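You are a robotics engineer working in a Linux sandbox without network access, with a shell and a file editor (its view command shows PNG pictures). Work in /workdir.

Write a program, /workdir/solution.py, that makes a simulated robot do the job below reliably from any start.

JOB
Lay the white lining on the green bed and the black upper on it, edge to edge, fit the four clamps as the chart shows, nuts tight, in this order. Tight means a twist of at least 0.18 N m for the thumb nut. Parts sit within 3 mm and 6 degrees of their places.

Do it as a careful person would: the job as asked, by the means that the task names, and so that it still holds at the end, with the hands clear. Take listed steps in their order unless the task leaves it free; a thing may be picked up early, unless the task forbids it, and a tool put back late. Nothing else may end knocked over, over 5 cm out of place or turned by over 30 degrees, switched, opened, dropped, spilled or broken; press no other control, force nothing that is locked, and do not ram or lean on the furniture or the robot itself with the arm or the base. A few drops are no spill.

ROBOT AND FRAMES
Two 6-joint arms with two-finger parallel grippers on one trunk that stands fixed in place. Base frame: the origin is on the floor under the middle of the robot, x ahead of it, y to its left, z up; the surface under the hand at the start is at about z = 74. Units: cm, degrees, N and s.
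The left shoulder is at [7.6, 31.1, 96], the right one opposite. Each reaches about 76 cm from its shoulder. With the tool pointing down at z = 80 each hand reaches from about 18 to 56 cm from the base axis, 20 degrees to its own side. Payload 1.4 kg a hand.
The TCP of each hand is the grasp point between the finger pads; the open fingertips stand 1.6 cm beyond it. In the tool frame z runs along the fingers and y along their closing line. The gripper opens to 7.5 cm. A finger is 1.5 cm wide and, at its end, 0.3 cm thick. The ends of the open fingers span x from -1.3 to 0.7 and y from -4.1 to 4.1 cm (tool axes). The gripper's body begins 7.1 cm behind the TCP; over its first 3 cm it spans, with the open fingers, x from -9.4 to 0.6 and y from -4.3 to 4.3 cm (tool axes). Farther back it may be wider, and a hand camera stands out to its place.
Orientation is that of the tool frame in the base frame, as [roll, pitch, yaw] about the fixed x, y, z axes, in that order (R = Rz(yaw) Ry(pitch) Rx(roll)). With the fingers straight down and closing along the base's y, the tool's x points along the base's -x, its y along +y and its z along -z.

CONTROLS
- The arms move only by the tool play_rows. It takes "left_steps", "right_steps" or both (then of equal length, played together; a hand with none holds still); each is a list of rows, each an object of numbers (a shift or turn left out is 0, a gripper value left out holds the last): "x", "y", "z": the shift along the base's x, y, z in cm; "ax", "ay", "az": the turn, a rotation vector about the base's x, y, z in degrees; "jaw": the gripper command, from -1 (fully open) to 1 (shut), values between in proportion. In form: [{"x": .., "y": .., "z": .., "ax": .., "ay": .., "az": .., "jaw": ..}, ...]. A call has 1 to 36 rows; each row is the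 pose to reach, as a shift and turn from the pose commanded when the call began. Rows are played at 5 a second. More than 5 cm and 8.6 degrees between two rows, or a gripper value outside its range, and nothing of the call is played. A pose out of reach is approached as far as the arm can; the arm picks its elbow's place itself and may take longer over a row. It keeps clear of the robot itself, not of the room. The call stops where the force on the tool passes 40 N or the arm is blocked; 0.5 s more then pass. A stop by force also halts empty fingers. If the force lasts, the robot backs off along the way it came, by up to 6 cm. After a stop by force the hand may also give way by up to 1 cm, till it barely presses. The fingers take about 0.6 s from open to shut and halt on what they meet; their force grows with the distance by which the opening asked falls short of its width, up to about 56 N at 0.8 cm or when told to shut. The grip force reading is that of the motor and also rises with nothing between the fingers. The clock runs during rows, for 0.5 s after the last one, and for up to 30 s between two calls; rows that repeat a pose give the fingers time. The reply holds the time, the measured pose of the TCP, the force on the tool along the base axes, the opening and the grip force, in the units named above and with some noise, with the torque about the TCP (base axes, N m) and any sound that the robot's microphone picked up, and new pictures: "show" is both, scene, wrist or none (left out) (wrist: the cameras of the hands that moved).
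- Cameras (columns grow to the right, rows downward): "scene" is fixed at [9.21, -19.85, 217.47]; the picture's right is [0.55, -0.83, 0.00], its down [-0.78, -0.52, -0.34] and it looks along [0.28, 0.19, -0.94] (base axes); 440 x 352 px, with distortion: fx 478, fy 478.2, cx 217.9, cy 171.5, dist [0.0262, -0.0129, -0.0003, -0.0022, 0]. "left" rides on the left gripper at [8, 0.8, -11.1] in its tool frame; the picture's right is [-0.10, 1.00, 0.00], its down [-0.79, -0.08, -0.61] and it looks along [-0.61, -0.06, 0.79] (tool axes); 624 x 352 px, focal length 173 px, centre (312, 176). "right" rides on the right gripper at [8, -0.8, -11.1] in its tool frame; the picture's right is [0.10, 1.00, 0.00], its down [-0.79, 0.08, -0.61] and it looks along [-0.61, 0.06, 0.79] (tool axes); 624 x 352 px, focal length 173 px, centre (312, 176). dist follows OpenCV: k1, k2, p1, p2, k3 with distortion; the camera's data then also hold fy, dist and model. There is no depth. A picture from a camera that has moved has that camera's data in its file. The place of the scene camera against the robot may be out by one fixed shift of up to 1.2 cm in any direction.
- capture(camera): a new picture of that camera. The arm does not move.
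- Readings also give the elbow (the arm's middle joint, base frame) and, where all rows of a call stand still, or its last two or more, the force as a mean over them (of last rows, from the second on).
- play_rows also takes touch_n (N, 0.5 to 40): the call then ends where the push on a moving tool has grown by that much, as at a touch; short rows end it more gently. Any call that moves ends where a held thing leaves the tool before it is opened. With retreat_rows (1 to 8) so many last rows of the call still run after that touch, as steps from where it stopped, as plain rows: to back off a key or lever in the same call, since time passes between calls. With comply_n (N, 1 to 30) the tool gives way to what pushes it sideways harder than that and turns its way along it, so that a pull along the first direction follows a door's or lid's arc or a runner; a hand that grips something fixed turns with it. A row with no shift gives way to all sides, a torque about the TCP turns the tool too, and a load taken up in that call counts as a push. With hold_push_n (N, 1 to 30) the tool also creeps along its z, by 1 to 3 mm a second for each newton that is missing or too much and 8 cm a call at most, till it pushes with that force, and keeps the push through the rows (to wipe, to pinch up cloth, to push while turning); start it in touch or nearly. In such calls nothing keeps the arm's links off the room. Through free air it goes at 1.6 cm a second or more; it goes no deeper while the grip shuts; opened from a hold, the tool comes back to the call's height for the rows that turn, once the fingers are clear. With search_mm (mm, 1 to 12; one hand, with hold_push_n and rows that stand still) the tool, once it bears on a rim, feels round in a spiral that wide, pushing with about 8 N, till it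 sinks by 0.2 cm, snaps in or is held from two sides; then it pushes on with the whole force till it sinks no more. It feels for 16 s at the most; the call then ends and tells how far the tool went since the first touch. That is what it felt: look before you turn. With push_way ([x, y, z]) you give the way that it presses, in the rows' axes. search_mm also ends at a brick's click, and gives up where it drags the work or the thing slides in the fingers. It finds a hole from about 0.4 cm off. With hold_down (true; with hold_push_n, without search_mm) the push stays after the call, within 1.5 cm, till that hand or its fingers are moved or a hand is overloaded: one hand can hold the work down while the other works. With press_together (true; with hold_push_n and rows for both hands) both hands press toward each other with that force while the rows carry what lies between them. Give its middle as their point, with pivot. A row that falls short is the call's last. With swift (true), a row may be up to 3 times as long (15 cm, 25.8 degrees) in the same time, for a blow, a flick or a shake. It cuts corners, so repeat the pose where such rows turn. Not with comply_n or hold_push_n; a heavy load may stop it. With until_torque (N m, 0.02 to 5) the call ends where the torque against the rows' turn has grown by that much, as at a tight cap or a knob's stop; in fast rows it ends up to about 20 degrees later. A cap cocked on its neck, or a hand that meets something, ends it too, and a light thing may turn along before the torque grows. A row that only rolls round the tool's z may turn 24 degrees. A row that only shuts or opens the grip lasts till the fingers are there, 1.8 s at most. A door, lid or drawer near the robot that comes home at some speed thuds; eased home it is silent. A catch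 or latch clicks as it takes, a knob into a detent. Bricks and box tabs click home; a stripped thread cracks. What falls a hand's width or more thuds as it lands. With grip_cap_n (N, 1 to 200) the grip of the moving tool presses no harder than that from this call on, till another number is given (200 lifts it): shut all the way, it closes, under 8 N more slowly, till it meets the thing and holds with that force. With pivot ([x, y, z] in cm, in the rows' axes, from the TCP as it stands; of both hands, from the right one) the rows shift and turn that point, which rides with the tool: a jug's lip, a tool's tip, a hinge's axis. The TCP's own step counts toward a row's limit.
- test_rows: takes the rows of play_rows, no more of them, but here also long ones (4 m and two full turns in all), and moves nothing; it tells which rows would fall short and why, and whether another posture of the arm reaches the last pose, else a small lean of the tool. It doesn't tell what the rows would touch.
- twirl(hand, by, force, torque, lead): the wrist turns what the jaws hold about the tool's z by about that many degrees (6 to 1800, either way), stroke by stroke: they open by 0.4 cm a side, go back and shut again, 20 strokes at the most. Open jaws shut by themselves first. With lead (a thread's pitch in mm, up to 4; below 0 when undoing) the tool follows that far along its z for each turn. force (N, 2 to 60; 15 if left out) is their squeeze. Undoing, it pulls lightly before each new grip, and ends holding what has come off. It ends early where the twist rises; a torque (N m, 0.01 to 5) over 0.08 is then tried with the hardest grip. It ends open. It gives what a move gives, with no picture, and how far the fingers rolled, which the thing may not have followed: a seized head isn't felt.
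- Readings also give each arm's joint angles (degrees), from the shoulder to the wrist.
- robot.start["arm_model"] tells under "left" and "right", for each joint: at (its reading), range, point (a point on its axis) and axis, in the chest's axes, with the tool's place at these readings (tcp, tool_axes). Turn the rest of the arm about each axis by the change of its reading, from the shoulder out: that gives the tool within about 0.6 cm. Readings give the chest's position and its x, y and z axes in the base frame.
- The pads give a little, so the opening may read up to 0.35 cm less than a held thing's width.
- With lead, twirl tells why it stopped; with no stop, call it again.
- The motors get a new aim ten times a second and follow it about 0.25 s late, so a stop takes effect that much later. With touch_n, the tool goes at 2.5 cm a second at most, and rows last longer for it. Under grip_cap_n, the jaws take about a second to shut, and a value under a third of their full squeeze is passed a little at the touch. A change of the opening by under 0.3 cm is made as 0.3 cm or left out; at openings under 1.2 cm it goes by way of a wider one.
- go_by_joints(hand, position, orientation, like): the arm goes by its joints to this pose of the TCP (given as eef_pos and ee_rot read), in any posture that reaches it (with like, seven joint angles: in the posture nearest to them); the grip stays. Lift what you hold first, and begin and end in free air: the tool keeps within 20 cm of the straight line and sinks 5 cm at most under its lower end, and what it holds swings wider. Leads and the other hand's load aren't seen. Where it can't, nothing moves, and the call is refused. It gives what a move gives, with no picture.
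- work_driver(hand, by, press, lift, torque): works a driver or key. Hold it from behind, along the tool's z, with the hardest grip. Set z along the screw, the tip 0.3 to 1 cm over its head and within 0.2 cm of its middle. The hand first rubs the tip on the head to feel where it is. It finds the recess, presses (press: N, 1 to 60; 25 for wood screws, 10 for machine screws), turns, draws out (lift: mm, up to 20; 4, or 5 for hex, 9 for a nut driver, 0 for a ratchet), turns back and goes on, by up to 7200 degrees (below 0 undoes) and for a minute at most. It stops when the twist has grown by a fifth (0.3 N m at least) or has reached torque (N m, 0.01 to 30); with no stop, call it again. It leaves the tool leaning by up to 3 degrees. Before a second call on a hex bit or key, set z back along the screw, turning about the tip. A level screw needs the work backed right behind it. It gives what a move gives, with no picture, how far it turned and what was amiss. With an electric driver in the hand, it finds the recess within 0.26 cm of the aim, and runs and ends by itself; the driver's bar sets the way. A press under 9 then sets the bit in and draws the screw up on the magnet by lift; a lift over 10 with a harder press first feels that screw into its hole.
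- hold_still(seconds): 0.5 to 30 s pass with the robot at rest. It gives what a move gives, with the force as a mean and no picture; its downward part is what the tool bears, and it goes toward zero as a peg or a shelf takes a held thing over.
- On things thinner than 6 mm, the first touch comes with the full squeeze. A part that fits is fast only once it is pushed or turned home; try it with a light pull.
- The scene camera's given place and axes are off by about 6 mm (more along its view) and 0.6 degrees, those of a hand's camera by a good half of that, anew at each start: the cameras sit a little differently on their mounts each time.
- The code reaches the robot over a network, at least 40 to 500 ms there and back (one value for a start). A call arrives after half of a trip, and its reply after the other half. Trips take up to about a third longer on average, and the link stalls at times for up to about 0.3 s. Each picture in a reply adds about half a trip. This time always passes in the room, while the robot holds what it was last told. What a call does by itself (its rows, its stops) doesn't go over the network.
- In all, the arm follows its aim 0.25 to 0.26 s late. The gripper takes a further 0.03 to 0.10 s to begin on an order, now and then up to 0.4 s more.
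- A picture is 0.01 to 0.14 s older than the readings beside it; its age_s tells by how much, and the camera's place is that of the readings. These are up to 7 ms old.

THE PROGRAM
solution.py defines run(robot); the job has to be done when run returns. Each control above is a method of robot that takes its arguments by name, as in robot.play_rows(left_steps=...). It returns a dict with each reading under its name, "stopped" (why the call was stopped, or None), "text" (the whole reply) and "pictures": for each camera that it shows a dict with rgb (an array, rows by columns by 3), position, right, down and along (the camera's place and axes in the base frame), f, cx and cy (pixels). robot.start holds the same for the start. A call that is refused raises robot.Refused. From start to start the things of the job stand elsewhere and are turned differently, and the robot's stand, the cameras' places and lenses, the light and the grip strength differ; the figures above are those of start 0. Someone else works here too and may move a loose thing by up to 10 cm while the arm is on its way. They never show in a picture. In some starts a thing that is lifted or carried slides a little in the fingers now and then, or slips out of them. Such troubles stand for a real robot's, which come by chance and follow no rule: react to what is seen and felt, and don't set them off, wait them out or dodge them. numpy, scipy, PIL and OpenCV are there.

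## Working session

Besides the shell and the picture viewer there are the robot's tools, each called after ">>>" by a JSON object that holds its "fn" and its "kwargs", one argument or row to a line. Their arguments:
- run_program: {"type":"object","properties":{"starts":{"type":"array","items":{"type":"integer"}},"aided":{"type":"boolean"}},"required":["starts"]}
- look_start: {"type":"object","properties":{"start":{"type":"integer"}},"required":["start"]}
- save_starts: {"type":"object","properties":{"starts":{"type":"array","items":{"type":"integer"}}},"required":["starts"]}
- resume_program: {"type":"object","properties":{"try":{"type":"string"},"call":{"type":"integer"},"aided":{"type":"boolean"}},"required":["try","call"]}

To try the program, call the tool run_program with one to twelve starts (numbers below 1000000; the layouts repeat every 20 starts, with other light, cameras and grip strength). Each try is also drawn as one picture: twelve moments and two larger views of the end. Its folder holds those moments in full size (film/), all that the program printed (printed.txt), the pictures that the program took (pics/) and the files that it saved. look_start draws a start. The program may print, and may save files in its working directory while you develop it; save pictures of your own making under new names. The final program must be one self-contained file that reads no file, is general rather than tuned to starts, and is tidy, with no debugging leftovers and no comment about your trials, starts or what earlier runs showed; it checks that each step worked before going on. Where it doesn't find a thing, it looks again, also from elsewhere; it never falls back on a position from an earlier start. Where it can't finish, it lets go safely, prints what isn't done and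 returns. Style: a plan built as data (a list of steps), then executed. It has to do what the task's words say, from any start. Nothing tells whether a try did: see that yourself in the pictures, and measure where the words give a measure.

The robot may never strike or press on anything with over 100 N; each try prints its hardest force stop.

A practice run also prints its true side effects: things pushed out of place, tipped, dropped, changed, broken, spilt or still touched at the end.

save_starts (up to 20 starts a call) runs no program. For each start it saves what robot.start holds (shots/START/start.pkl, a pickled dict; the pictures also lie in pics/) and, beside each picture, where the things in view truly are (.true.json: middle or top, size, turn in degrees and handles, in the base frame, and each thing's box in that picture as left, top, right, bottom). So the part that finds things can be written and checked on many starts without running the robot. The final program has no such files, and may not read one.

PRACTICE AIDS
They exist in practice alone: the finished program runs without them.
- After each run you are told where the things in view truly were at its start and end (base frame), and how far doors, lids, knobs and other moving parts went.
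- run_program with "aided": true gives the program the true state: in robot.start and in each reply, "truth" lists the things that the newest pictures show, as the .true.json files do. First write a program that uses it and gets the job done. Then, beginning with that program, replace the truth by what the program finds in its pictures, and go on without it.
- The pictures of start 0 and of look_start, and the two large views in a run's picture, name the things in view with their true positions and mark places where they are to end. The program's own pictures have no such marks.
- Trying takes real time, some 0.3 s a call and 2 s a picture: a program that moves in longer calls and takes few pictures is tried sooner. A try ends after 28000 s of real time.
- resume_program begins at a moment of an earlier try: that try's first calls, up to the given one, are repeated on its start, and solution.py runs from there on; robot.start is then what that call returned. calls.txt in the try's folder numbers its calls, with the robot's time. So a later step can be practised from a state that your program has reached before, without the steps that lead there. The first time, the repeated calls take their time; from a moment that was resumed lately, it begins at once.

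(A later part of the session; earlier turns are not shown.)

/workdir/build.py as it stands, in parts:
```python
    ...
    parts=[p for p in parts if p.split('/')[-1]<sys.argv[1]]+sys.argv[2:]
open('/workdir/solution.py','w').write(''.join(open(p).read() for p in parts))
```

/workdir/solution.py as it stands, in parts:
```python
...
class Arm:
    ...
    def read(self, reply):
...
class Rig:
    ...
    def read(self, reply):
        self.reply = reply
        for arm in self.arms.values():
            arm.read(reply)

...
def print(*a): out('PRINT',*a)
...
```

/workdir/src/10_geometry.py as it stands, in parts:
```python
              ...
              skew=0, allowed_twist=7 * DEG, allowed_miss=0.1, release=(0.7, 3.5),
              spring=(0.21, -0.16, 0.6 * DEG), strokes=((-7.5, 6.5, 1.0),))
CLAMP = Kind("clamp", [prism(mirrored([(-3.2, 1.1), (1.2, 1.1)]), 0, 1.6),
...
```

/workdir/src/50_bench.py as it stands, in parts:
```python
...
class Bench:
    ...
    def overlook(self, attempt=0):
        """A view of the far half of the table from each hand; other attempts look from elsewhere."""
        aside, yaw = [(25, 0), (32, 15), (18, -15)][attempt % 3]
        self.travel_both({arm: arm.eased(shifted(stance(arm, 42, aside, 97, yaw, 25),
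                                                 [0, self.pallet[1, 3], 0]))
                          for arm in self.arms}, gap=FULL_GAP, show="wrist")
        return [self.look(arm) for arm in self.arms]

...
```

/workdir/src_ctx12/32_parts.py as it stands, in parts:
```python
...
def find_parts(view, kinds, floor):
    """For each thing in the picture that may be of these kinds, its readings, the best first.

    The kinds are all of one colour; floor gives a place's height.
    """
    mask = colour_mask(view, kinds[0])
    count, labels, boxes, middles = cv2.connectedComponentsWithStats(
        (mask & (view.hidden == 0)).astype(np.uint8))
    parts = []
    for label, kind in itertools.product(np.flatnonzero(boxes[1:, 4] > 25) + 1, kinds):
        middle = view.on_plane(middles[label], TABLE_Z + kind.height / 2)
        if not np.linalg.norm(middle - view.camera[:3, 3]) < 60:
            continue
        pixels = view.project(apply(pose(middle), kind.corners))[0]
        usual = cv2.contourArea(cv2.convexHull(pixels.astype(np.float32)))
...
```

```bash
cd /workdir && sed -i 's/spring=(0.21, -0.16, 0.6 \* DEG)/spring=(0.23, -0.13, 0.6 * DEG)/' src/10_geometry.py && python3 build.py && python3 -c "import solution" && python3 - <<'E'
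import ast,re,collections
s=open('/workdir/solution.py').read();t=ast.parse(s)
words=collections.Counter(re.findall(r'[A-Za-z_]\w*',re.sub(r'""".*?"""|#.*','',s,flags=re.S if False else 0)))
defs=set()
for n in ast.walk(t):
    if isinstance(n,(ast.FunctionDef,ast.ClassDef)): defs.add(n.name)
    if isinstance(n,ast.Name) and isinstance(n.ctx,ast.Store): defs.add(n.id)
    if isinstance(n,ast.Attribute) and isinstance(n.ctx,ast.Store): defs.add(n.attr)
    if isinstance(n,ast.alias): defs.add((n.asname or n.name))
loads=collections.Counter()
for n in ast.walk(t):
    if isinstance(n,ast.Name) and isinstance(n.ctx,ast.Load): loads[n.id]+=1
    if isinstance(n,ast.Attribute) and isinstance(n.ctx,ast.Load): loads[n.attr]+=1
print('unused',[d for d in defs if not loads[d]])
for f in ast.walk(t):
    if isinstance(f,ast.FunctionDef):
        used={n.id for n in ast.walk(f) if isinstance(n,ast.Name) and isinstance(n.ctx,ast.Load)}
        un=[a.arg for a in f.args.args if a.arg not in used and a.arg!='self']+[n.id for n in ast.walk(f) if isinstance(n,ast.Name) and isinstance(n.ctx,ast.Store) and n.id not in used and n.id!='_']
        if un: print(f.name,un)
print('long',[(i+1,len(l)) for i,l in enumerate(s.split('\n')) if len(l)>100],len(s.split('\n')))
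print([l for l in s.split('\n') if 'open(' in l or 'truth' in l])
E
sed -n 1,22p solution.py; grep -n "^ *#" solution.py | grep -v -- "-----" | cut -c1-130
```

```text
unused ['_', '__init__']
find_parts ['count']
long [(1388, 101)] 2421
[]
"""Loads a stitching pallet: lining, upper, four finger clamps, four thumb nuts.

The arms read their own pose wrongly by degrees, so each arm is calibrated as it works, from
what its hand camera sees of the pallet and of its own fingers. Lengths are in cm and angles in
radians, except where a name says otherwise. A pose is a 4 x 4 matrix; a place is (x, y, yaw).
"""
import itertools
import re
import typing

import cv2
import numpy as np
from scipy import ndimage, spatial

DEG = np.pi / 180
UP = np.array([0.0, 0.0, 1.0])
SIDES = ("left", "right")


# ---------------------------------------------------------------- geometry

def turn(vector):
141:# In the pallet's frame, x from the toe to the heel. A cloth in its place has the same frame.
156:# Each seat is the place of a clamp: its stud, and the way that its nose points.
162:# One finger's silhouette as its camera sees it: x and z in the tool frame, y from the pad.
223:# Places along the toe where a pinch folds a cloth squarely.
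237:# The chart stands behind the pallet and leans back; its frame is at the middle of its foot.
253:# Errors of an arm: joint zeros, place and turn of its base and of its camera, play, sag.
1191:# Places of the hand from the middle of its own shoulder line: x, y outward, z, yaw outward, pitch.
1195:# The same in the pallet's frame.
1833:# Where a part may be set down to be taken anew, in the pallet's frame.
```

```bash
cd /workdir && sed -n 1388p solution.py; grep -n "count" src/32_parts.py; sed -i 's/"""A view of the far half of the table from each hand; other attempts look from elsewhere."""/"""A view of the far half of the table from each hand; each attempt from another place."""/' src/50_bench.py; sed -i 's/    count, labels/    _, labels/' src/32_parts.py; python3 build.py && python3 -c "import solution" && awk 'length>100' solution.py; cp solution.py final_v1.py
cat > dev/judge.py <<'E'
"""usage: judge.py < pasted reply is not available; reads runs/NNN_*/printed.txt"""
import glob,sys
for d in sorted(glob.glob('/workdir/runs/%s_*'%sys.argv[1])):
    L=open(d+'/printed.txt').read().strip().split('\n')
    print(d.split('start')[1],sum(l.startswith('Done') for l in L),[l for l in L if not l.startswith('Done')])
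E
ls runs/077_start141
```

```text
        """A view of the far half of the table from each hand; other attempts look from elsewhere."""
17:            counts = np.maximum(np.linalg.norm(sides, axis=1) / spacing, 1).astype(int)
18:            shares = np.concatenate([(np.arange(count) + 0.5) / count for count in counts])
19:            sides = np.repeat(sides, counts, 0)
20:            points = np.repeat(rim, counts, 0) + sides * shares[:, None]
136:    count, labels, boxes, middles = cv2.connectedComponentsWithStats(
176:    """The reading of a thing that fits this view and the earlier ones; a near view counts more.
calls.txt
calls2.txt
film
film.png
out.txt
pics
printed.txt
snap157.pkl
snap16.pkl
snap214.pkl
solution.py
views.pkl
```

>>> {"fn": "run_program", "kwargs": {
  "starts": [200,201,202,203,204,205,206,207,208,209]
}}

```text
start 200: the program ran to its end; ended at 1167 s after 493 calls; force stops 0; side effects: none; picture: runs/078_start200/film.png
truly, at the start (base frame, cm): junior lining middle [40.2, 31.0, 74.1], its own corners [[48.5, 20.1, 74.1], [48.5, 41.9, 74.1], [30.4, 35.8, 74.1], [30.4, 26.2, 74.1]], 100% lying open; junior upper middle [40.2, -32.0, 74.2], its own corners [[48.5, -42.9, 74.2], [48.5, -21.1, 74.2], [30.4, -27.2, 74.2], [30.4, -36.8, 74.2]], 100% lying open; finger clamp middle [55.5, 37.9, 74.8], turned -83.0 degrees; finger clamp middle [68.3, 33.4, 74.8], turned -142.0 degrees; finger clamp middle [62.4, 7.2, 74.8], turned 144.0 degrees; finger clamp middle [54.7, 21.6, 74.8], turned -54.0 degrees; thumb nut middle [55.5, -23.7, 74.7], turned -59.0 degrees; thumb nut middle [59.7, -44.7, 74.7], turned -146.0 degrees; thumb nut middle [64.9, -9.4, 74.7], turned -104.0 degrees; thumb nut middle [52.1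, -35.3, 74.7], turned 144.0 degrees
truly, at the end (base frame, cm): junior lining middle [43.7, -0.4, 75.2], its own corners [[52.0, -11.2, 75.2], [52.0, 10.5, 75.2], [34.1, 4.1, 75.2], [34.0, -5.1, 75.2]], 100% lying open; junior upper middle [43.7, -0.4, 75.5], its own corners [[51.7, -11.6, 75.5], [52.1, 10.5, 75.5], [34.0, 4.4, 75.4], [33.9, -4.8, 75.5]], 100% lying open; finger clamp middle [45.7, 11.0, 75.6], turned 101.0 degrees; finger clamp middle [33.8, -8.6, 75.6], turned -127.0 degrees; finger clamp middle [33.8, 7.7, 75.6], turned 128.0 degrees; finger clamp middle [45.7, -12.0, 75.6], turned -101.0 degrees; thumb nut middle [45.8, 10.9, 77.1], turned 166.0 degrees; thumb nut middle [33.9, 7.5, 77.1], turned 21.0 degrees; thumb nut middle [33.9, -8.5, 77.1], turned -23.0 degrees; thumb nut middle [45.8, -11.9, 77.1], turned -177.0 degrees; left insole middle [39.4, -53.6, 75.2], turned -90.0 degrees; insole rest middle [39.3, -53.7, 74.5], turned -90.0 degrees; left midsole middle [39.4, -63.4, 74.7], turned -90.0 degrees; side pad middle [54.5, -53.5, 74.4], turned -90.0 degrees; ball pad middle [54.5, -59.0, 74.4], turned -90.0 degrees; left outsole middle [39.4, -73.9, 74.5], turned -90.0 degrees
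Done: find the pallet.
Done: find the chart.
Done: calibrate the left arm.
Done: calibrate the right arm.
Done: lay the lining.
Done: lay the upper.
Done: find the clamps and nuts.
Done: fit the heel left clamp.
Done: fit the heel right clamp.
Done: fit the toe left clamp.
Done: fit the toe right clamp.
Done: fit the heel left nut.
Done: fit the heel right nut.
A nut has slipped out of the fingers.
Done: fit the toe left nut.
Done: fit the toe right nut.
Done: take the hands clear.

start 201: the program ran to its end; ended at 1175 s after 481 calls; force stops 0; side effects: none; picture: runs/078_start201/film.png
truly, at the start (base frame, cm): junior lining middle [30.2, 31.0, 74.1], its own corners [[38.5, 20.1, 74.1], [38.5, 41.9, 74.1], [20.4, 35.8, 74.1], [20.4, 26.2, 74.1]], 100% lying open; junior upper middle [30.2, -32.0, 74.2], its own corners [[38.5, -42.9, 74.2], [38.5, -21.1, 74.2], [20.4, -27.2, 74.2], [20.4, -36.8, 74.2]], 100% lying open; finger clamp middle [63.4, 26.4, 74.8], turned -21.0 degrees; finger clamp middle [52.5, 20.3, 74.8], turned 63.0 degrees; finger clamp middle [51.6, 8.1, 74.8], turned -14.0 degrees; finger clamp middle [45.0, 29.9, 74.8], turned -56.0 degrees; thumb nut middle [41.8, -21.4, 74.7], turned 72.0 degrees; thumb nut middle [51.4, -5.8, 74.7], turned -49.0 degrees; thumb nut middle [43.7, -37.9, 74.7], turned 90.0 degrees; thumb nut middle [54.7, -39.3, 74.7], turned -81.0 degrees; chart middle [67.0, -1.8, 87.3], turned -92.0 degrees; left insole middle [29.4, -53.7, 75.2], turned -90.0 degrees; insole rest middle [29.3, -53.7, 74.5], turned -90.0 degrees
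truly, at the end (base frame, cm): junior lining middle [33.7, -0.4, 75.2], its own corners [[41.8, -11.2, 75.2], [42.0, 10.4, 75.2], [24.1, 4.2, 75.2], [23.9, -5.1, 75.2]], 100% lying open; junior upper middle [33.8, -0.4, 75.5], its own corners [[41.9, -11.5, 75.5], [42.2, 10.4, 75.6], [24.1, 4.4, 75.4], [24.0, -5.0, 75.5]], 100% lying open; finger clamp middle [23.9, -8.6, 75.6], turned -128.0 degrees; finger clamp middle [35.7, 11.1, 75.6], turned 100.0 degrees; finger clamp middle [35.7, -11.9, 75.6], turned -101.0 degrees; finger clamp middle [23.9, 7.6, 75.6], turned 128.0 degrees; thumb nut middle [35.8, 10.9, 77.1], turned -147.0 degrees; thumb nut middle [35.8, -11.9, 77.1], turned -70.0 degrees; thumb nut middle [23.9, 7.5, 77.1], turned 164.0 degrees; thumb nut middle [23.9, -8.5, 77.1], turned -95.0 degrees; left insole middle [29.4, -53.7, 75.2], turned -90.0 degrees; insole rest middle [29.3, -53.7, 74.5], turned -90.0 degrees; left midsole middle [29.4, -63.5, 74.7], turned -90.0 degrees; side pad middle [44.5, -53.5, 74.4], turned -90.0 degrees; ball pad middle [44.5, -59.0, 74.4], turned -90.0 degrees; heel cushion middle [44.5, -65.0, 74.4], turned -90.0 degrees
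Done: find the pallet.
Done: find the chart.
Done: calibrate the left arm.
Done: calibrate the right arm.
Done: lay the lining.
Done: lay the upper.
Done: find the clamps and nuts.
Done: fit the heel left clamp.
Done: fit the heel right clamp.
Done: fit the toe left clamp.
Done: fit the toe right clamp.
Done: fit the heel left nut.
Done: fit the heel right nut.
Done: fit the toe left nut.
Done: fit the toe right nut.
Done: take the hands clear.

start 202: the program ran to its end; ended at 1226 s after 503 calls; force stops 1, the hardest at 40 N; side effects: none; picture: runs/078_start202/film.png
truly, at the start (base frame, cm): junior lining middle [40.2, 21.0, 74.1], its own corners [[48.5, 10.1, 74.1], [48.5, 31.9, 74.1], [30.4, 25.8, 74.1], [30.4, 16.2, 74.1]], 100% lying open; junior upper middle [40.2, -42.0, 74.2], its own corners [[48.5, -52.9, 74.2], [48.5, -31.1, 74.2], [30.4, -37.2, 74.2], [30.4, -46.8, 74.2]], 100% lying open; finger clamp middle [59.7, -0.6, 74.8], turned -104.0 degrees; finger clamp middle [53.9, 18.8, 74.8], turned 162.0 degrees; finger clamp middle [74.8, 23.6, 74.8], turned 68.0 degrees; finger clamp middle [58.4, 11.9, 74.8], turned 11.0 degrees; thumb nut middle [69.1, -46.5, 74.7], turned 69.0 degrees; thumb nut middle [55.6, -29.5, 74.7], turned -82.0 degrees; thumb nut middle [54.4, -52.5, 74.7], turned 59.0 degrees; thumb nut middle [59.7, -22.3, 74.7], turned -123.0 degrees
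truly, at the end (base frame, cm): junior lining middle [43.7, -10.5, 75.2], its own corners [[51.9, -21.4, 75.2], [52.0, 0.4, 75.2], [34.2, -5.9, 75.2], [34.0, -15.1, 75.2]], 100% lying open; junior upper middle [43.8, -10.5, 75.5], its own corners [[51.7, -21.6, 75.5], [52.2, 0.3, 75.6], [34.1, -5.6, 75.4], [33.9, -14.9, 75.5]], 100% lying open; finger clamp middle [33.8, -2.5, 75.6], turned 128.0 degrees; finger clamp middle [45.7, 1.0, 75.6], turned 101.0 degrees; finger clamp middle [33.8, -18.6, 75.6], turned -127.0 degrees; finger clamp middle [45.7, -22.0, 75.6], turned -102.0 degrees; thumb nut middle [33.9, -18.5, 77.1], turned 178.0 degrees; thumb nut middle [45.8, 0.9, 77.1], turned 68.0 degrees; thumb nut middle [33.9, -2.5, 77.1], turned -29.0 degrees; thumb nut middle [45.8, -21.9, 77.1], turned 74.0 degrees; left insole middle [39.3, -63.7, 75.2], turned -90.0 degrees; left midsole middle [39.3, -73.5, 74.7], turned -90.0 degrees; side pad middle [54.5, -63.5, 74.4], turned -90.0 degrees; ball pad middle [54.5, -69.0, 74.4], turned -90.0 degrees
Done: find the pallet.
Done: find the chart.
Done: calibrate the left arm.
Done: calibrate the right arm.
Done: lay the lining.
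Done: lay the upper.
Done: find the clamps and nuts.
Done: fit the heel left clamp.
Done: fit the heel right clamp.
Done: fit the toe left clamp.
Done: fit the toe right clamp.
Done: fit the heel left nut.
Done: fit the heel right nut.
Done: fit the toe left nut.
Done: fit the toe right nut.
Done: take the hands clear.

start 203: the program ran to its end; ended at 1354 s after 552 calls; force stops 0; side effects: none; picture: runs/078_start203/film.png
truly, at the start (base frame, cm): junior lining middle [40.2, 31.0, 74.1], its own corners [[48.5, 20.1, 74.1], [48.5, 41.9, 74.1], [30.4, 35.8, 74.1], [30.4, 26.2, 74.1]], 100% lying open; junior upper middle [40.2, -32.0, 74.2], its own corners [[48.5, -42.9, 74.2], [48.5, -21.1, 74.2], [30.4, -27.2, 74.2], [30.4, -36.8, 74.2]], 100% lying open; finger clamp middle [58.0, 8.2, 74.8], turned 61.0 degrees; finger clamp middle [52.8, 32.3, 74.8], turned 101.0 degrees; finger clamp middle [76.4, 34.3, 74.8], turned -61.0 degrees; finger clamp middle [62.8, 34.7, 74.8], turned -92.0 degrees; thumb nut middle [38.6, -46.8, 74.7], turned -60.0 degrees; thumb nut middle [58.1, -18.2, 74.7], turned -63.0 degrees; thumb nut middle [59.8, -31.9, 74.7], turned -108.0 degrees; thumb nut middle [54.5, -37.0, 74.7], turned 166.0 degrees
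truly, at the end (base frame, cm): junior lining middle [43.7, -0.4, 75.2], its own corners [[51.7, -11.4, 75.2], [52.1, 10.4, 75.2], [34.1, 4.2, 75.2], [33.9, -4.9, 75.2]], 100% lying open; junior upper middle [43.8, -0.5, 75.5], its own corners [[51.9, -11.6, 75.5], [52.3, 10.3, 75.5], [34.1, 4.3, 75.4], [34.0, -5.0, 75.5]], 100% lying open; finger clamp middle [33.9, 7.7, 75.6], turned 128.0 degrees; finger clamp middle [45.8, 11.0, 75.6], turned 101.0 degrees; finger clamp middle [33.8, -8.6, 75.6], turned -127.0 degrees; finger clamp middle [45.7, -12.0, 75.6], turned -101.0 degrees; thumb nut middle [33.9, 7.5, 77.1], turned 80.0 degrees; thumb nut middle [45.8, 10.9, 77.1], turned 150.0 degrees; thumb nut middle [33.9, -8.5, 77.1], turned 125.0 degrees; thumb nut middle [45.8, -11.9, 77.1], turned 24.0 degrees; left insole middle [39.3, -53.7, 75.2], turned -90.0 degrees; insole rest middle [39.3, -53.7, 74.5], turned -90.0 degrees; left midsole middle [39.3, -63.5, 74.7], turned -90.0 degrees; side pad middle [54.5, -53.5, 74.4], turned -90.0 degrees; ball pad middle [54.5, -59.0, 74.4], turned -90.0 degrees; left outsole middle [39.3, -74.0, 74.5], turned -90.0 degrees
Done: find the pallet.
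Done: find the chart.
Done: calibrate the left arm.
Done: calibrate the right arm.
Done: lay the lining.
Done: lay the upper.
Done: find the clamps and nuts.
Done: fit the heel left clamp.
Done: fit the heel right clamp.
Done: fit the toe left clamp.
Done: fit the toe right clamp.
Done: fit the heel left nut.
Done: fit the heel right nut.
A nut has slipped out of the fingers.
Done: fit the toe left nut.
Done: fit the toe right nut.
Done: take the hands clear.

start 204: the program ran to its end; ended at 1071 s after 475 calls; force stops 0; side effects: none; picture: runs/078_start204/film.png
truly, at the start (base frame, cm): junior lining middle [30.2, 21.0, 74.1], its own corners [[38.5, 10.1, 74.1], [38.5, 31.9, 74.1], [20.4, 25.8, 74.1], [20.4, 16.2, 74.1]], 100% lying open; junior upper middle [30.2, -42.0, 74.2], its own corners [[38.5, -52.9, 74.2], [38.5, -31.1, 74.2], [20.4, -37.2, 74.2], [20.4, -46.8, 74.2]], 100% lying open; finger clamp middle [50.9, 13.8, 74.8], turned -56.0 degrees; finger clamp middle [46.2, 6.6, 74.8], turned -24.0 degrees; finger clamp middle [49.3, -0.3, 74.8], turned 155.0 degrees; finger clamp middle [52.3, 25.5, 74.8], turned -8.0 degrees; thumb nut middle [53.3, -43.4, 74.7], turned -58.0 degrees; thumb nut middle [42.9, -50.1, 74.7], turned 81.0 degrees; thumb nut middle [45.1, -32.4, 74.7], turned -63.0 degrees; thumb nut middle [44.7, -44.1, 74.7], turned 134.0 degrees; left insole middle [29.3, -63.7, 75.2], turned -90.0 degrees; chart middle [65.0, -13.7, 87.3], turned -91.0 degrees; side pad middle [44.5, -63.5, 74.4], turned -90.0 degrees
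truly, at the end (base frame, cm): junior lining middle [33.8, -10.6, 75.2], its own corners [[42.1, -21.4, 75.2], [41.9, 0.5, 75.2], [24.1, -6.3, 75.2], [24.1, -15.4, 75.2]], 100% lying open; junior upper middle [33.8, -10.5, 75.5], its own corners [[41.9, -21.5, 75.5], [42.2, 0.4, 75.5], [24.1, -5.7, 75.4], [24.0, -15.0, 75.5]], 100% lying open; finger clamp middle [23.9, -18.6, 75.6], turned -128.0 degrees; finger clamp middle [23.8, -2.5, 75.6], turned 127.0 degrees; finger clamp middle [35.7, 1.0, 75.6], turned 101.0 degrees; finger clamp middle [35.7, -22.0, 75.6], turned -101.0 degrees; thumb nut middle [23.9, -18.5, 77.1], turned 141.0 degrees; thumb nut middle [23.9, -2.5, 77.1], turned 159.0 degrees; thumb nut middle [35.8, 0.9, 77.1], turned 157.0 degrees; thumb nut middle [35.8, -21.9, 77.1], turned -123.0 degrees; left insole middle [29.3, -63.7, 75.2], turned -90.0 degrees; insole rest middle [29.3, -63.7, 74.5], turned -90.0 degrees; side pad middle [44.5, -63.5, 74.4], turned -90.0 degrees; left midsole middle [29.3, -73.5, 74.7], turned -90.0 degrees; ball pad middle [44.5, -69.0, 74.4], turned -90.0 degrees; shank middle [50.7, -69.0, 75.2], turned 0.0 degrees
Done: find the pallet.
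Done: find the chart.
Done: calibrate the left arm.
Done: calibrate the right arm.
Done: lay the lining.
Done: lay the upper.
Done: find the clamps and nuts.
Done: fit the heel left clamp.
Done: fit the heel right clamp.
Done: fit the toe left clamp.
Done: fit the toe right clamp.
Done: fit the heel left nut.
Done: fit the heel right nut.
Done: fit the toe left nut.
Done: fit the toe right nut.
Done: take the hands clear.

start 205: the program ran to its end; ended at 1168 s after 523 calls; force stops 0; side effects: none; picture: runs/078_start205/film.png
truly, at the start (base frame, cm): junior lining middle [30.2, 31.0, 74.1], its own corners [[38.5, 20.1, 74.1], [38.5, 41.9, 74.1], [20.4, 35.8, 74.1], [20.4, 26.2, 74.1]], 100% lying open; junior upper middle [30.2, -32.0, 74.2], its own corners [[38.5, -42.9, 74.2], [38.5, -21.1, 74.2], [20.4, -27.2, 74.2], [20.4, -36.8, 74.2]], 100% lying open; finger clamp middle [47.4, 28.2, 74.8], turned -158.0 degrees; finger clamp middle [60.1, 33.9, 74.8], turned -39.0 degrees; finger clamp middle [50.2, 11.6, 74.8], turned 162.0 degrees; finger clamp middle [51.6, 35.3, 74.8], turned -139.0 degrees; thumb nut middle [46.7, -6.4, 74.7], turned 44.0 degrees; thumb nut middle [50.3, -41.6, 74.7], turned -121.0 degrees; thumb nut middle [48.7, -30.0, 74.7], turned -43.0 degrees; thumb nut middle [50.4, -24.3, 74.7], turned 163.0 degrees; chart middle [66.7, -1.2, 87.3], turned -86.0 degrees; left insole middle [29.4, -53.7, 75.2], turned -90.0 degrees; insole rest middle [29.3, -53.7, 74.5], turned -90.0 degrees
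truly, at the end (base frame, cm): junior lining middle [33.6, -0.5, 75.2], its own corners [[41.7, -11.3, 75.2], [42.2, 10.2, 75.2], [24.0, 4.2, 75.2], [23.8, -5.1, 75.2]], 100% lying open; junior upper middle [33.6, -0.5, 75.5], its own corners [[41.8, -11.5, 75.5], [41.9, 10.3, 75.5], [23.8, 4.3, 75.4], [23.8, -5.1, 75.4]], 100% lying open; finger clamp middle [23.8, 7.6, 75.6], turned 127.0 degrees; finger clamp middle [35.7, -12.0, 75.6], turned -101.0 degrees; finger clamp middle [35.7, 11.0, 75.6], turned 101.0 degrees; finger clamp middle [23.8, -8.5, 75.6], turned -126.0 degrees; thumb nut middle [35.8, 10.9, 77.1], turned 117.0 degrees; thumb nut middle [23.9, -8.5, 77.1], turned -92.0 degrees; thumb nut middle [23.9, 7.5, 77.1], turned -14.0 degrees; thumb nut middle [35.8, -11.9, 77.1], turned -171.0 degrees; left insole middle [29.4, -53.7, 75.2], turned -90.0 degrees; side pad middle [44.5, -53.5, 74.4], turned -90.0 degrees; left midsole middle [29.4, -63.5, 74.7], turned -90.0 degrees; ball pad middle [44.5, -59.0, 74.4], turned -90.0 degrees; shank middle [50.7, -59.0, 75.2], turned 0.0 degrees; heel cushion middle [44.5, -65.0, 74.4], turned -90.0 degrees
Done: find the pallet.
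Done: find the chart.
Done: calibrate the left arm.
Done: calibrate the right arm.
Done: lay the lining.
Done: lay the upper.
Done: find the clamps and nuts.
Done: fit the heel left clamp.
Done: fit the heel right clamp.
Done: fit the toe left clamp.
Done: fit the toe right clamp.
Done: fit the heel left nut.
Done: fit the heel right nut.
Done: fit the toe left nut.
Done: fit the toe right nut.
Done: take the hands clear.

start 206: the program ran to its end; ended at 1030 s after 443 calls; force stops 0; side effects: none; picture: runs/078_start206/film.png
truly, at the start (base frame, cm): junior lining middle [35.2, 31.0, 74.1], its own corners [[43.5, 20.1, 74.1], [43.5, 41.9, 74.1], [25.4, 35.8, 74.1], [25.4, 26.2, 74.1]], 100% lying open; junior upper middle [35.2, -32.0, 74.2], its own corners [[43.5, -42.9, 74.2], [43.5, -21.1, 74.2], [25.4, -27.2, 74.2], [25.4, -36.8, 74.2]], 100% lying open; finger clamp middle [54.3, 26.6, 74.8], turned 153.0 degrees; finger clamp middle [56.5, 4.0, 74.8], turned 73.0 degrees; finger clamp middle [48.0, 29.6, 74.8], turned -98.0 degrees; finger clamp middle [58.1, 13.3, 74.8], turned 94.0 degrees; thumb nut middle [62.1, -36.5, 74.7], turned -95.0 degrees; thumb nut middle [54.3, -10.9, 74.7], turned -20.0 degrees; thumb nut middle [58.5, -28.2, 74.7], turned 129.0 degrees; thumb nut middle [53.5, -28.3, 74.7], turned -175.0 degrees; left insole middle [34.4, -53.6, 75.2], turned -90.0 degrees; insole rest middle [34.3, -53.7, 74.5], turned -90.0 degrees; left midsole middle [34.4, -63.4, 74.7], turned -90.0 degrees; side pad middle [49.5, -53.5, 74.4], turned -90.0 degrees; ball pad middle [49.5, -59.0, 74.4], turned -90.0 degrees; left outsole middle [34.4, -73.9, 74.5], turned -90.0 degrees
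truly, at the end (base frame, cm): junior lining middle [38.6, -0.4, 75.2], its own corners [[47.1, -11.0, 75.2], [46.8, 10.5, 75.2], [28.9, 4.1, 75.2], [28.9, -5.3, 75.2]], 100% lying open; junior upper middle [38.6, -0.5, 75.5], its own corners [[46.8, -11.5, 75.5], [46.9, 10.4, 75.5], [28.8, 4.3, 75.4], [28.8, -5.1, 75.5]], 100% lying open; finger clamp middle [28.8, 7.7, 75.6], turned 128.0 degrees; finger clamp middle [28.8, -8.6, 75.6], turned -128.0 degrees; finger clamp middle [40.7, -12.0, 75.6], turned -100.0 degrees; finger clamp middle [40.8, 11.0, 75.6], turned 101.0 degrees; thumb nut middle [28.9, -8.5, 77.1], turned 3.0 degrees; thumb nut middle [28.9, 7.5, 77.1], turned 156.0 degrees; thumb nut middle [40.8, -11.9, 77.1], turned -13.0 degrees; thumb nut middle [40.8, 10.9, 77.1], turned 31.0 degrees; left insole middle [34.4, -53.6, 75.2], turned -90.0 degrees; left midsole middle [34.4, -63.4, 74.7], turned -90.0 degrees; side pad middle [49.5, -53.5, 74.4], turned -90.0 degrees; ball pad middle [49.5, -59.0, 74.4], turned -90.0 degrees; heel cushion middle [49.5, -65.0, 74.4], turned -90.0 degrees; left outsole middle [34.4, -73.9, 74.5], turned -90.0 degrees
Done: find the pallet.
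Done: find the chart.
Done: calibrate the left arm.
Done: calibrate the right arm.
Done: lay the lining.
Done: lay the upper.
Done: find the clamps and nuts.
Done: fit the heel left clamp.
Done: fit the heel right clamp.
Done: fit the toe left clamp.
Done: fit the toe right clamp.
Done: fit the heel left nut.
Done: fit the heel right nut.
Done: fit the toe left nut.
Done: fit the toe right nut.
Done: take the hands clear.

start 207: the program ran to its end; ended at 1307 s after 580 calls; force stops 0; side effects: none; picture: runs/078_start207/film.png
truly, at the start (base frame, cm): junior lining middle [35.2, 26.0, 74.1], its own corners [[43.5, 15.1, 74.1], [43.5, 36.9, 74.1], [25.4, 30.8, 74.1], [25.4, 21.2, 74.1]], 100% lying open; junior upper middle [35.2, -37.0, 74.2], its own corners [[43.5, -47.9, 74.2], [43.5, -26.1, 74.2], [25.4, -32.2, 74.2], [25.4, -41.8, 74.2]], 100% lying open; finger clamp middle [49.7, 18.2, 74.8], turned -6.0 degrees; finger clamp middle [55.3, 12.1, 74.8], turned 151.0 degrees; finger clamp middle [53.5, 28.5, 74.8], turned 158.0 degrees; finger clamp middle [55.9, -10.2, 74.8], turned -102.0 degrees; thumb nut middle [70.8, -33.3, 74.7], turned -28.0 degrees; thumb nut middle [55.9, -37.7, 74.7], turned -115.0 degrees; thumb nut middle [47.4, -46.4, 74.7], turned 154.0 degrees; thumb nut middle [56.7, -20.7, 74.7], turned 149.0 degrees; chart middle [70.4, -5.5, 87.3], turned -90.0 degrees
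truly, at the end (base frame, cm): junior lining middle [38.5, -5.4, 75.2], its own corners [[47.0, -16.0, 75.2], [46.8, 5.4, 75.2], [28.8, -0.9, 75.2], [28.8, -10.3, 75.2]], 100% lying open; junior upper middle [38.6, -5.4, 75.5], its own corners [[46.9, -16.4, 75.5], [47.0, 5.4, 75.5], [28.9, -0.6, 75.4], [28.9, -10.1, 75.5]], 100% lying open; finger clamp middle [28.8, 2.6, 75.6], turned 127.0 degrees; finger clamp middle [40.7, 6.0, 75.6], turned 101.0 degrees; finger clamp middle [28.9, -13.6, 75.6], turned -128.0 degrees; finger clamp middle [40.7, -17.0, 75.6], turned -101.0 degrees; thumb nut middle [28.9, -13.5, 77.1], turned 126.0 degrees; thumb nut middle [40.8, -16.9, 77.1], turned -158.0 degrees; thumb nut middle [40.8, 5.9, 77.1], turned -77.0 degrees; thumb nut middle [28.9, 2.5, 77.1], turned -145.0 degrees; left insole middle [34.3, -58.7, 75.2], turned -90.0 degrees; left midsole middle [34.3, -68.5, 74.7], turned -90.0 degrees; side pad middle [49.5, -58.5, 74.4], turned -90.0 degrees; ball pad middle [49.5, -64.0, 74.4], turned -90.0 degrees; shank middle [55.7, -64.0, 75.2], turned 0.0 degrees; heel cushion middle [49.5, -70.0, 74.4], turned -90.0 degrees
Done: find the pallet.
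Done: find the chart.
Done: calibrate the left arm.
Done: calibrate the right arm.
Done: lay the lining.
Done: lay the upper.
Done: find the clamps and nuts.
Done: fit the heel left clamp.
Done: fit the heel right clamp.
Done: fit the toe left clamp.
Done: fit the toe right clamp.
Done: fit the heel left nut.
Done: fit the heel right nut.
Done: fit the toe left nut.
Done: fit the toe right nut.
Done: take the hands clear.

start 208: the program ran to its end; ended at 1091 s after 482 calls; force stops 0; side effects: none; picture: runs/078_start208/film.png
truly, at the start (base frame, cm): junior lining middle [30.2, 21.0, 74.1], its own corners [[38.5, 10.1, 74.1], [38.5, 31.9, 74.1], [20.4, 25.8, 74.1], [20.4, 16.2, 74.1]], 100% lying open; junior upper middle [30.2, -42.0, 74.2], its own corners [[38.5, -52.9, 74.2], [38.5, -31.1, 74.2], [20.4, -37.2, 74.2], [20.4, -46.8, 74.2]], 100% lying open; finger clamp middle [49.1, 12.5, 74.8], turned -64.0 degrees; finger clamp middle [41.6, 10.3, 74.8], turned -83.0 degrees; finger clamp middle [46.8, 24.3, 74.8], turned -72.0 degrees; finger clamp middle [52.4, 0.7, 74.8], turned 100.0 degrees; thumb nut middle [55.9, -41.1, 74.7], turned 1.0 degrees; thumb nut middle [45.5, -54.0, 74.7], turned -179.0 degrees; thumb nut middle [52.0, -28.5, 74.7], turned -19.0 degrees; thumb nut middle [49.3, -43.6, 74.7], turned 54.0 degrees; left insole middle [29.3, -63.7, 75.2], turned -90.0 degrees; left midsole middle [29.3, -73.5, 74.7], turned -90.0 degrees; side pad middle [44.5, -63.5, 74.4], turned -90.0 degrees; heel cushion middle [44.5, -75.0, 74.4], turned -90.0 degrees; shank middle [50.7, -69.0, 75.2], turned 0.0 degrees; shank rest middle [50.7, -69.0, 74.5], turned -90.0 degrees
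truly, at the end (base frame, cm): junior lining middle [33.7, -10.5, 75.2], its own corners [[41.9, -21.4, 75.2], [42.0, 0.4, 75.2], [24.0, -5.9, 75.2], [24.0, -15.2, 75.2]], 100% lying open; junior upper middle [33.7, -10.4, 75.5], its own corners [[41.8, -21.5, 75.4], [42.0, 0.5, 75.7], [23.9, -5.7, 75.4], [23.9, -15.0, 75.5]], 100% lying open; finger clamp middle [23.9, -18.6, 75.6], turned -129.0 degrees; finger clamp middle [35.8, -22.0, 75.6], turned -101.0 degrees; finger clamp middle [35.7, 1.0, 75.6], turned 101.0 degrees; finger clamp middle [23.8, -2.4, 75.6], turned 127.0 degrees; thumb nut middle [23.9, -18.5, 77.1], turned 179.0 degrees; thumb nut middle [23.9, -2.5, 77.1], turned 171.0 degrees; thumb nut middle [35.8, -21.9, 77.1], turned 165.0 degrees; thumb nut middle [35.8, 0.9, 77.1], turned -138.0 degrees; left insole middle [29.3, -63.7, 75.2], turned -90.0 degrees; side pad middle [44.5, -63.5, 74.4], turned -90.0 degrees; left midsole middle [29.3, -73.5, 74.7], turned -90.0 degrees; ball pad middle [44.5, -69.0, 74.4], turned -90.0 degrees; shank middle [50.7, -69.0, 75.2], turned 0.0 degrees; shank rest middle [50.7, -69.0, 74.5], turned -90.0 degrees
Done: find the pallet.
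Done: find the chart.
Done: calibrate the left arm.
Done: calibrate the right arm.
Done: lay the lining.
Done: lay the upper.
Done: find the clamps and nuts.
Done: fit the heel left clamp.
Done: fit the heel right clamp.
Done: fit the toe left clamp.
Done: fit the toe right clamp.
Done: fit the heel left nut.
Done: fit the heel right nut.
Done: fit the toe left nut.
Done: fit the toe right nut.
Done: take the hands clear.

start 209: the program ran to its end; ended at 855 s after 319 calls; force stops 0; side effects: none; picture: runs/078_start209/film.png
truly, at the start (base frame, cm): junior lining middle [35.2, 31.0, 74.1], its own corners [[43.5, 20.1, 74.1], [43.5, 41.9, 74.1], [25.4, 35.8, 74.1], [25.4, 26.2, 74.1]], 100% lying open; junior upper middle [35.2, -32.0, 74.2], its own corners [[43.5, -42.9, 74.2], [43.5, -21.1, 74.2], [25.4, -27.2, 74.2], [25.4, -36.8, 74.2]], 100% lying open; finger clamp middle [73.6, 35.1, 74.8], turned -17.0 degrees; finger clamp middle [52.3, 24.2, 74.8], turned 68.0 degrees; finger clamp middle [62.3, 30.8, 74.8], turned -13.0 degrees; finger clamp middle [55.2, -0.3, 74.8], turned 108.0 degrees; thumb nut middle [46.5, -19.7, 74.7], turned -112.0 degrees; thumb nut middle [54.7, -12.5, 74.7], turned -142.0 degrees; thumb nut middle [63.6, -32.8, 74.7], turned 15.0 degrees; thumb nut middle [55.8, -18.6, 74.7], turned 140.0 degrees; left insole middle [34.3, -53.7, 75.2], turned -90.0 degrees; left midsole middle [34.3, -63.5, 74.7], turned -90.0 degrees; side pad middle [49.5, -53.5, 74.4], turned -90.0 degrees; ball pad middle [49.5, -59.0, 74.4], turned -90.0 degrees; left outsole middle [34.3, -74.0, 74.5], turned -90.0 degrees; heel cushion middle [49.5, -65.0, 74.4], turned -90.0 degrees
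truly, at the end (base frame, cm): junior lining middle [38.7, -0.4, 75.2], its own corners [[46.8, -11.2, 75.2], [47.1, 10.4, 75.2], [29.0, 4.2, 75.2], [29.0, -5.1, 75.2]], 100% lying open; junior upper middle [38.7, -0.4, 75.5], its own corners [[46.9, -11.4, 75.5], [46.9, 10.4, 75.5], [29.0, 4.4, 75.4], [29.0, -5.0, 75.5]], 100% lying open; finger clamp middle [28.9, -8.6, 75.6], turned -128.0 degrees; finger clamp middle [40.7, -12.0, 75.6], turned -101.0 degrees; finger clamp middle [28.8, 7.6, 75.6], turned 127.0 degrees; finger clamp middle [40.7, 11.0, 75.6], turned 100.0 degrees; thumb nut middle [32.4, 12.4, 75.5], turned -97.0 degrees; thumb nut middle [34.8, 11.6, 78.3], turned -63.0 degrees; thumb nut middle [34.5, 12.0, 76.9], turned 119.0 degrees; thumb nut middle [35.2, 11.7, 75.5], turned -155.0 degrees; left insole middle [34.3, -53.7, 75.2], turned -90.0 degrees; insole rest middle [34.3, -53.7, 74.5], turned -90.0 degrees; left midsole middle [34.3, -63.5, 74.7], turned -90.0 degrees; side pad middle [49.5, -53.5, 74.4], turned -90.0 degrees; ball pad middle [49.5, -59.0, 74.4], turned -90.0 degrees; left outsole middle [34.3, -74.0, 74.5], turned -90.0 degrees
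Done: find the pallet.
Done: find the chart.
Done: calibrate the left arm.
Done: calibrate the right arm.
Done: lay the lining.
Done: lay the upper.
Done: find the clamps and nuts.
Done: fit the heel left clamp.
Done: fit the heel right clamp.
Done: fit the toe left clamp.
Done: fit the toe right clamp.
Giving up, as no nut can be brought onto this stud.
Not done: fit the heel left nut; fit the heel right nut; fit the toe left nut; fit the toe right nut; take the hands clear.
```

```bash
cd /workdir; python3 dev/judge.py 078
```

```text
200 16 ['A nut has slipped out of the fingers.']
201 16 []
202 16 []
203 16 ['A nut has slipped out of the fingers.']
204 16 []
205 16 []
206 16 []
207 16 []
208 16 []
209 11 ['Giving up, as no nut can be brought onto this stud.', 'Not done: fit the heel left nut; fit the heel right nut; fit the toe left nut; fit the toe right nut; take the hands clear.']
```

```bash
cd /workdir; ls runs/078_start209 | head; cat runs/078_start209/printed.txt | head -50; ls runs/078_start209/pics | wc -l; ls runs/078_start209/pics | tail -80 | tr '\n' ' '
```

```text
calls.txt
film
film.png
pics
printed.txt
solution.py
Done: find the pallet.
Done: find the chart.
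Done: calibrate the left arm.
Done: calibrate the right arm.
Done: lay the lining.
Done: lay the upper.
Done: find the clamps and nuts.
Done: fit the heel left clamp.
Done: fit the heel right clamp.
Done: fit the toe left clamp.
Done: fit the toe right clamp.
Giving up, as no nut can be brought onto this stud.
Not done: fit the heel left nut; fit the heel right nut; fit the toe left nut; fit the toe right nut; take the hands clear.
224
273_right.json 273_right.png 285_right.json 285_right.png 286_left.json 286_left.png 286_right.json 286_right.png 287_left.json 287_left.png 287_right.json 287_right.png 288_left.json 288_left.png 288_right.json 288_right.png 290_left.json 290_left.png 293_left.json 293_left.png 297_left.json 297_left.png 302_left.json 302_left.png 311_left.json 311_left.png 318_left.json 318_left.png 325_left.json 325_left.png 334_left.json 334_left.png 345_left.json 345_left.png 347_right.json 347_right.png 348_left.json 348_left.png 348_right.json 348_right.png 349_left.json 349_left.png 349_right.json 349_right.png 352_left.json 352_left.png 353_left.json 353_left.png 353_right.json 353_right.png 354_left.json 354_left.png 354_right.json 354_right.png 356_right.json 356_right.png 357_left.json 357_left.png 357_right.json 357_right.png 358_left.json 358_left.png 358_right.json 358_right.png 360_left.json 360_left.png 361_left.json 361_left.png 362_left.json 362_left.png 362_right.json 362_right.png 364_left.json 364_left.png 364_right.json 364_right.png 366_right.json 366_right.png 368_left.json 368_left.png 
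```

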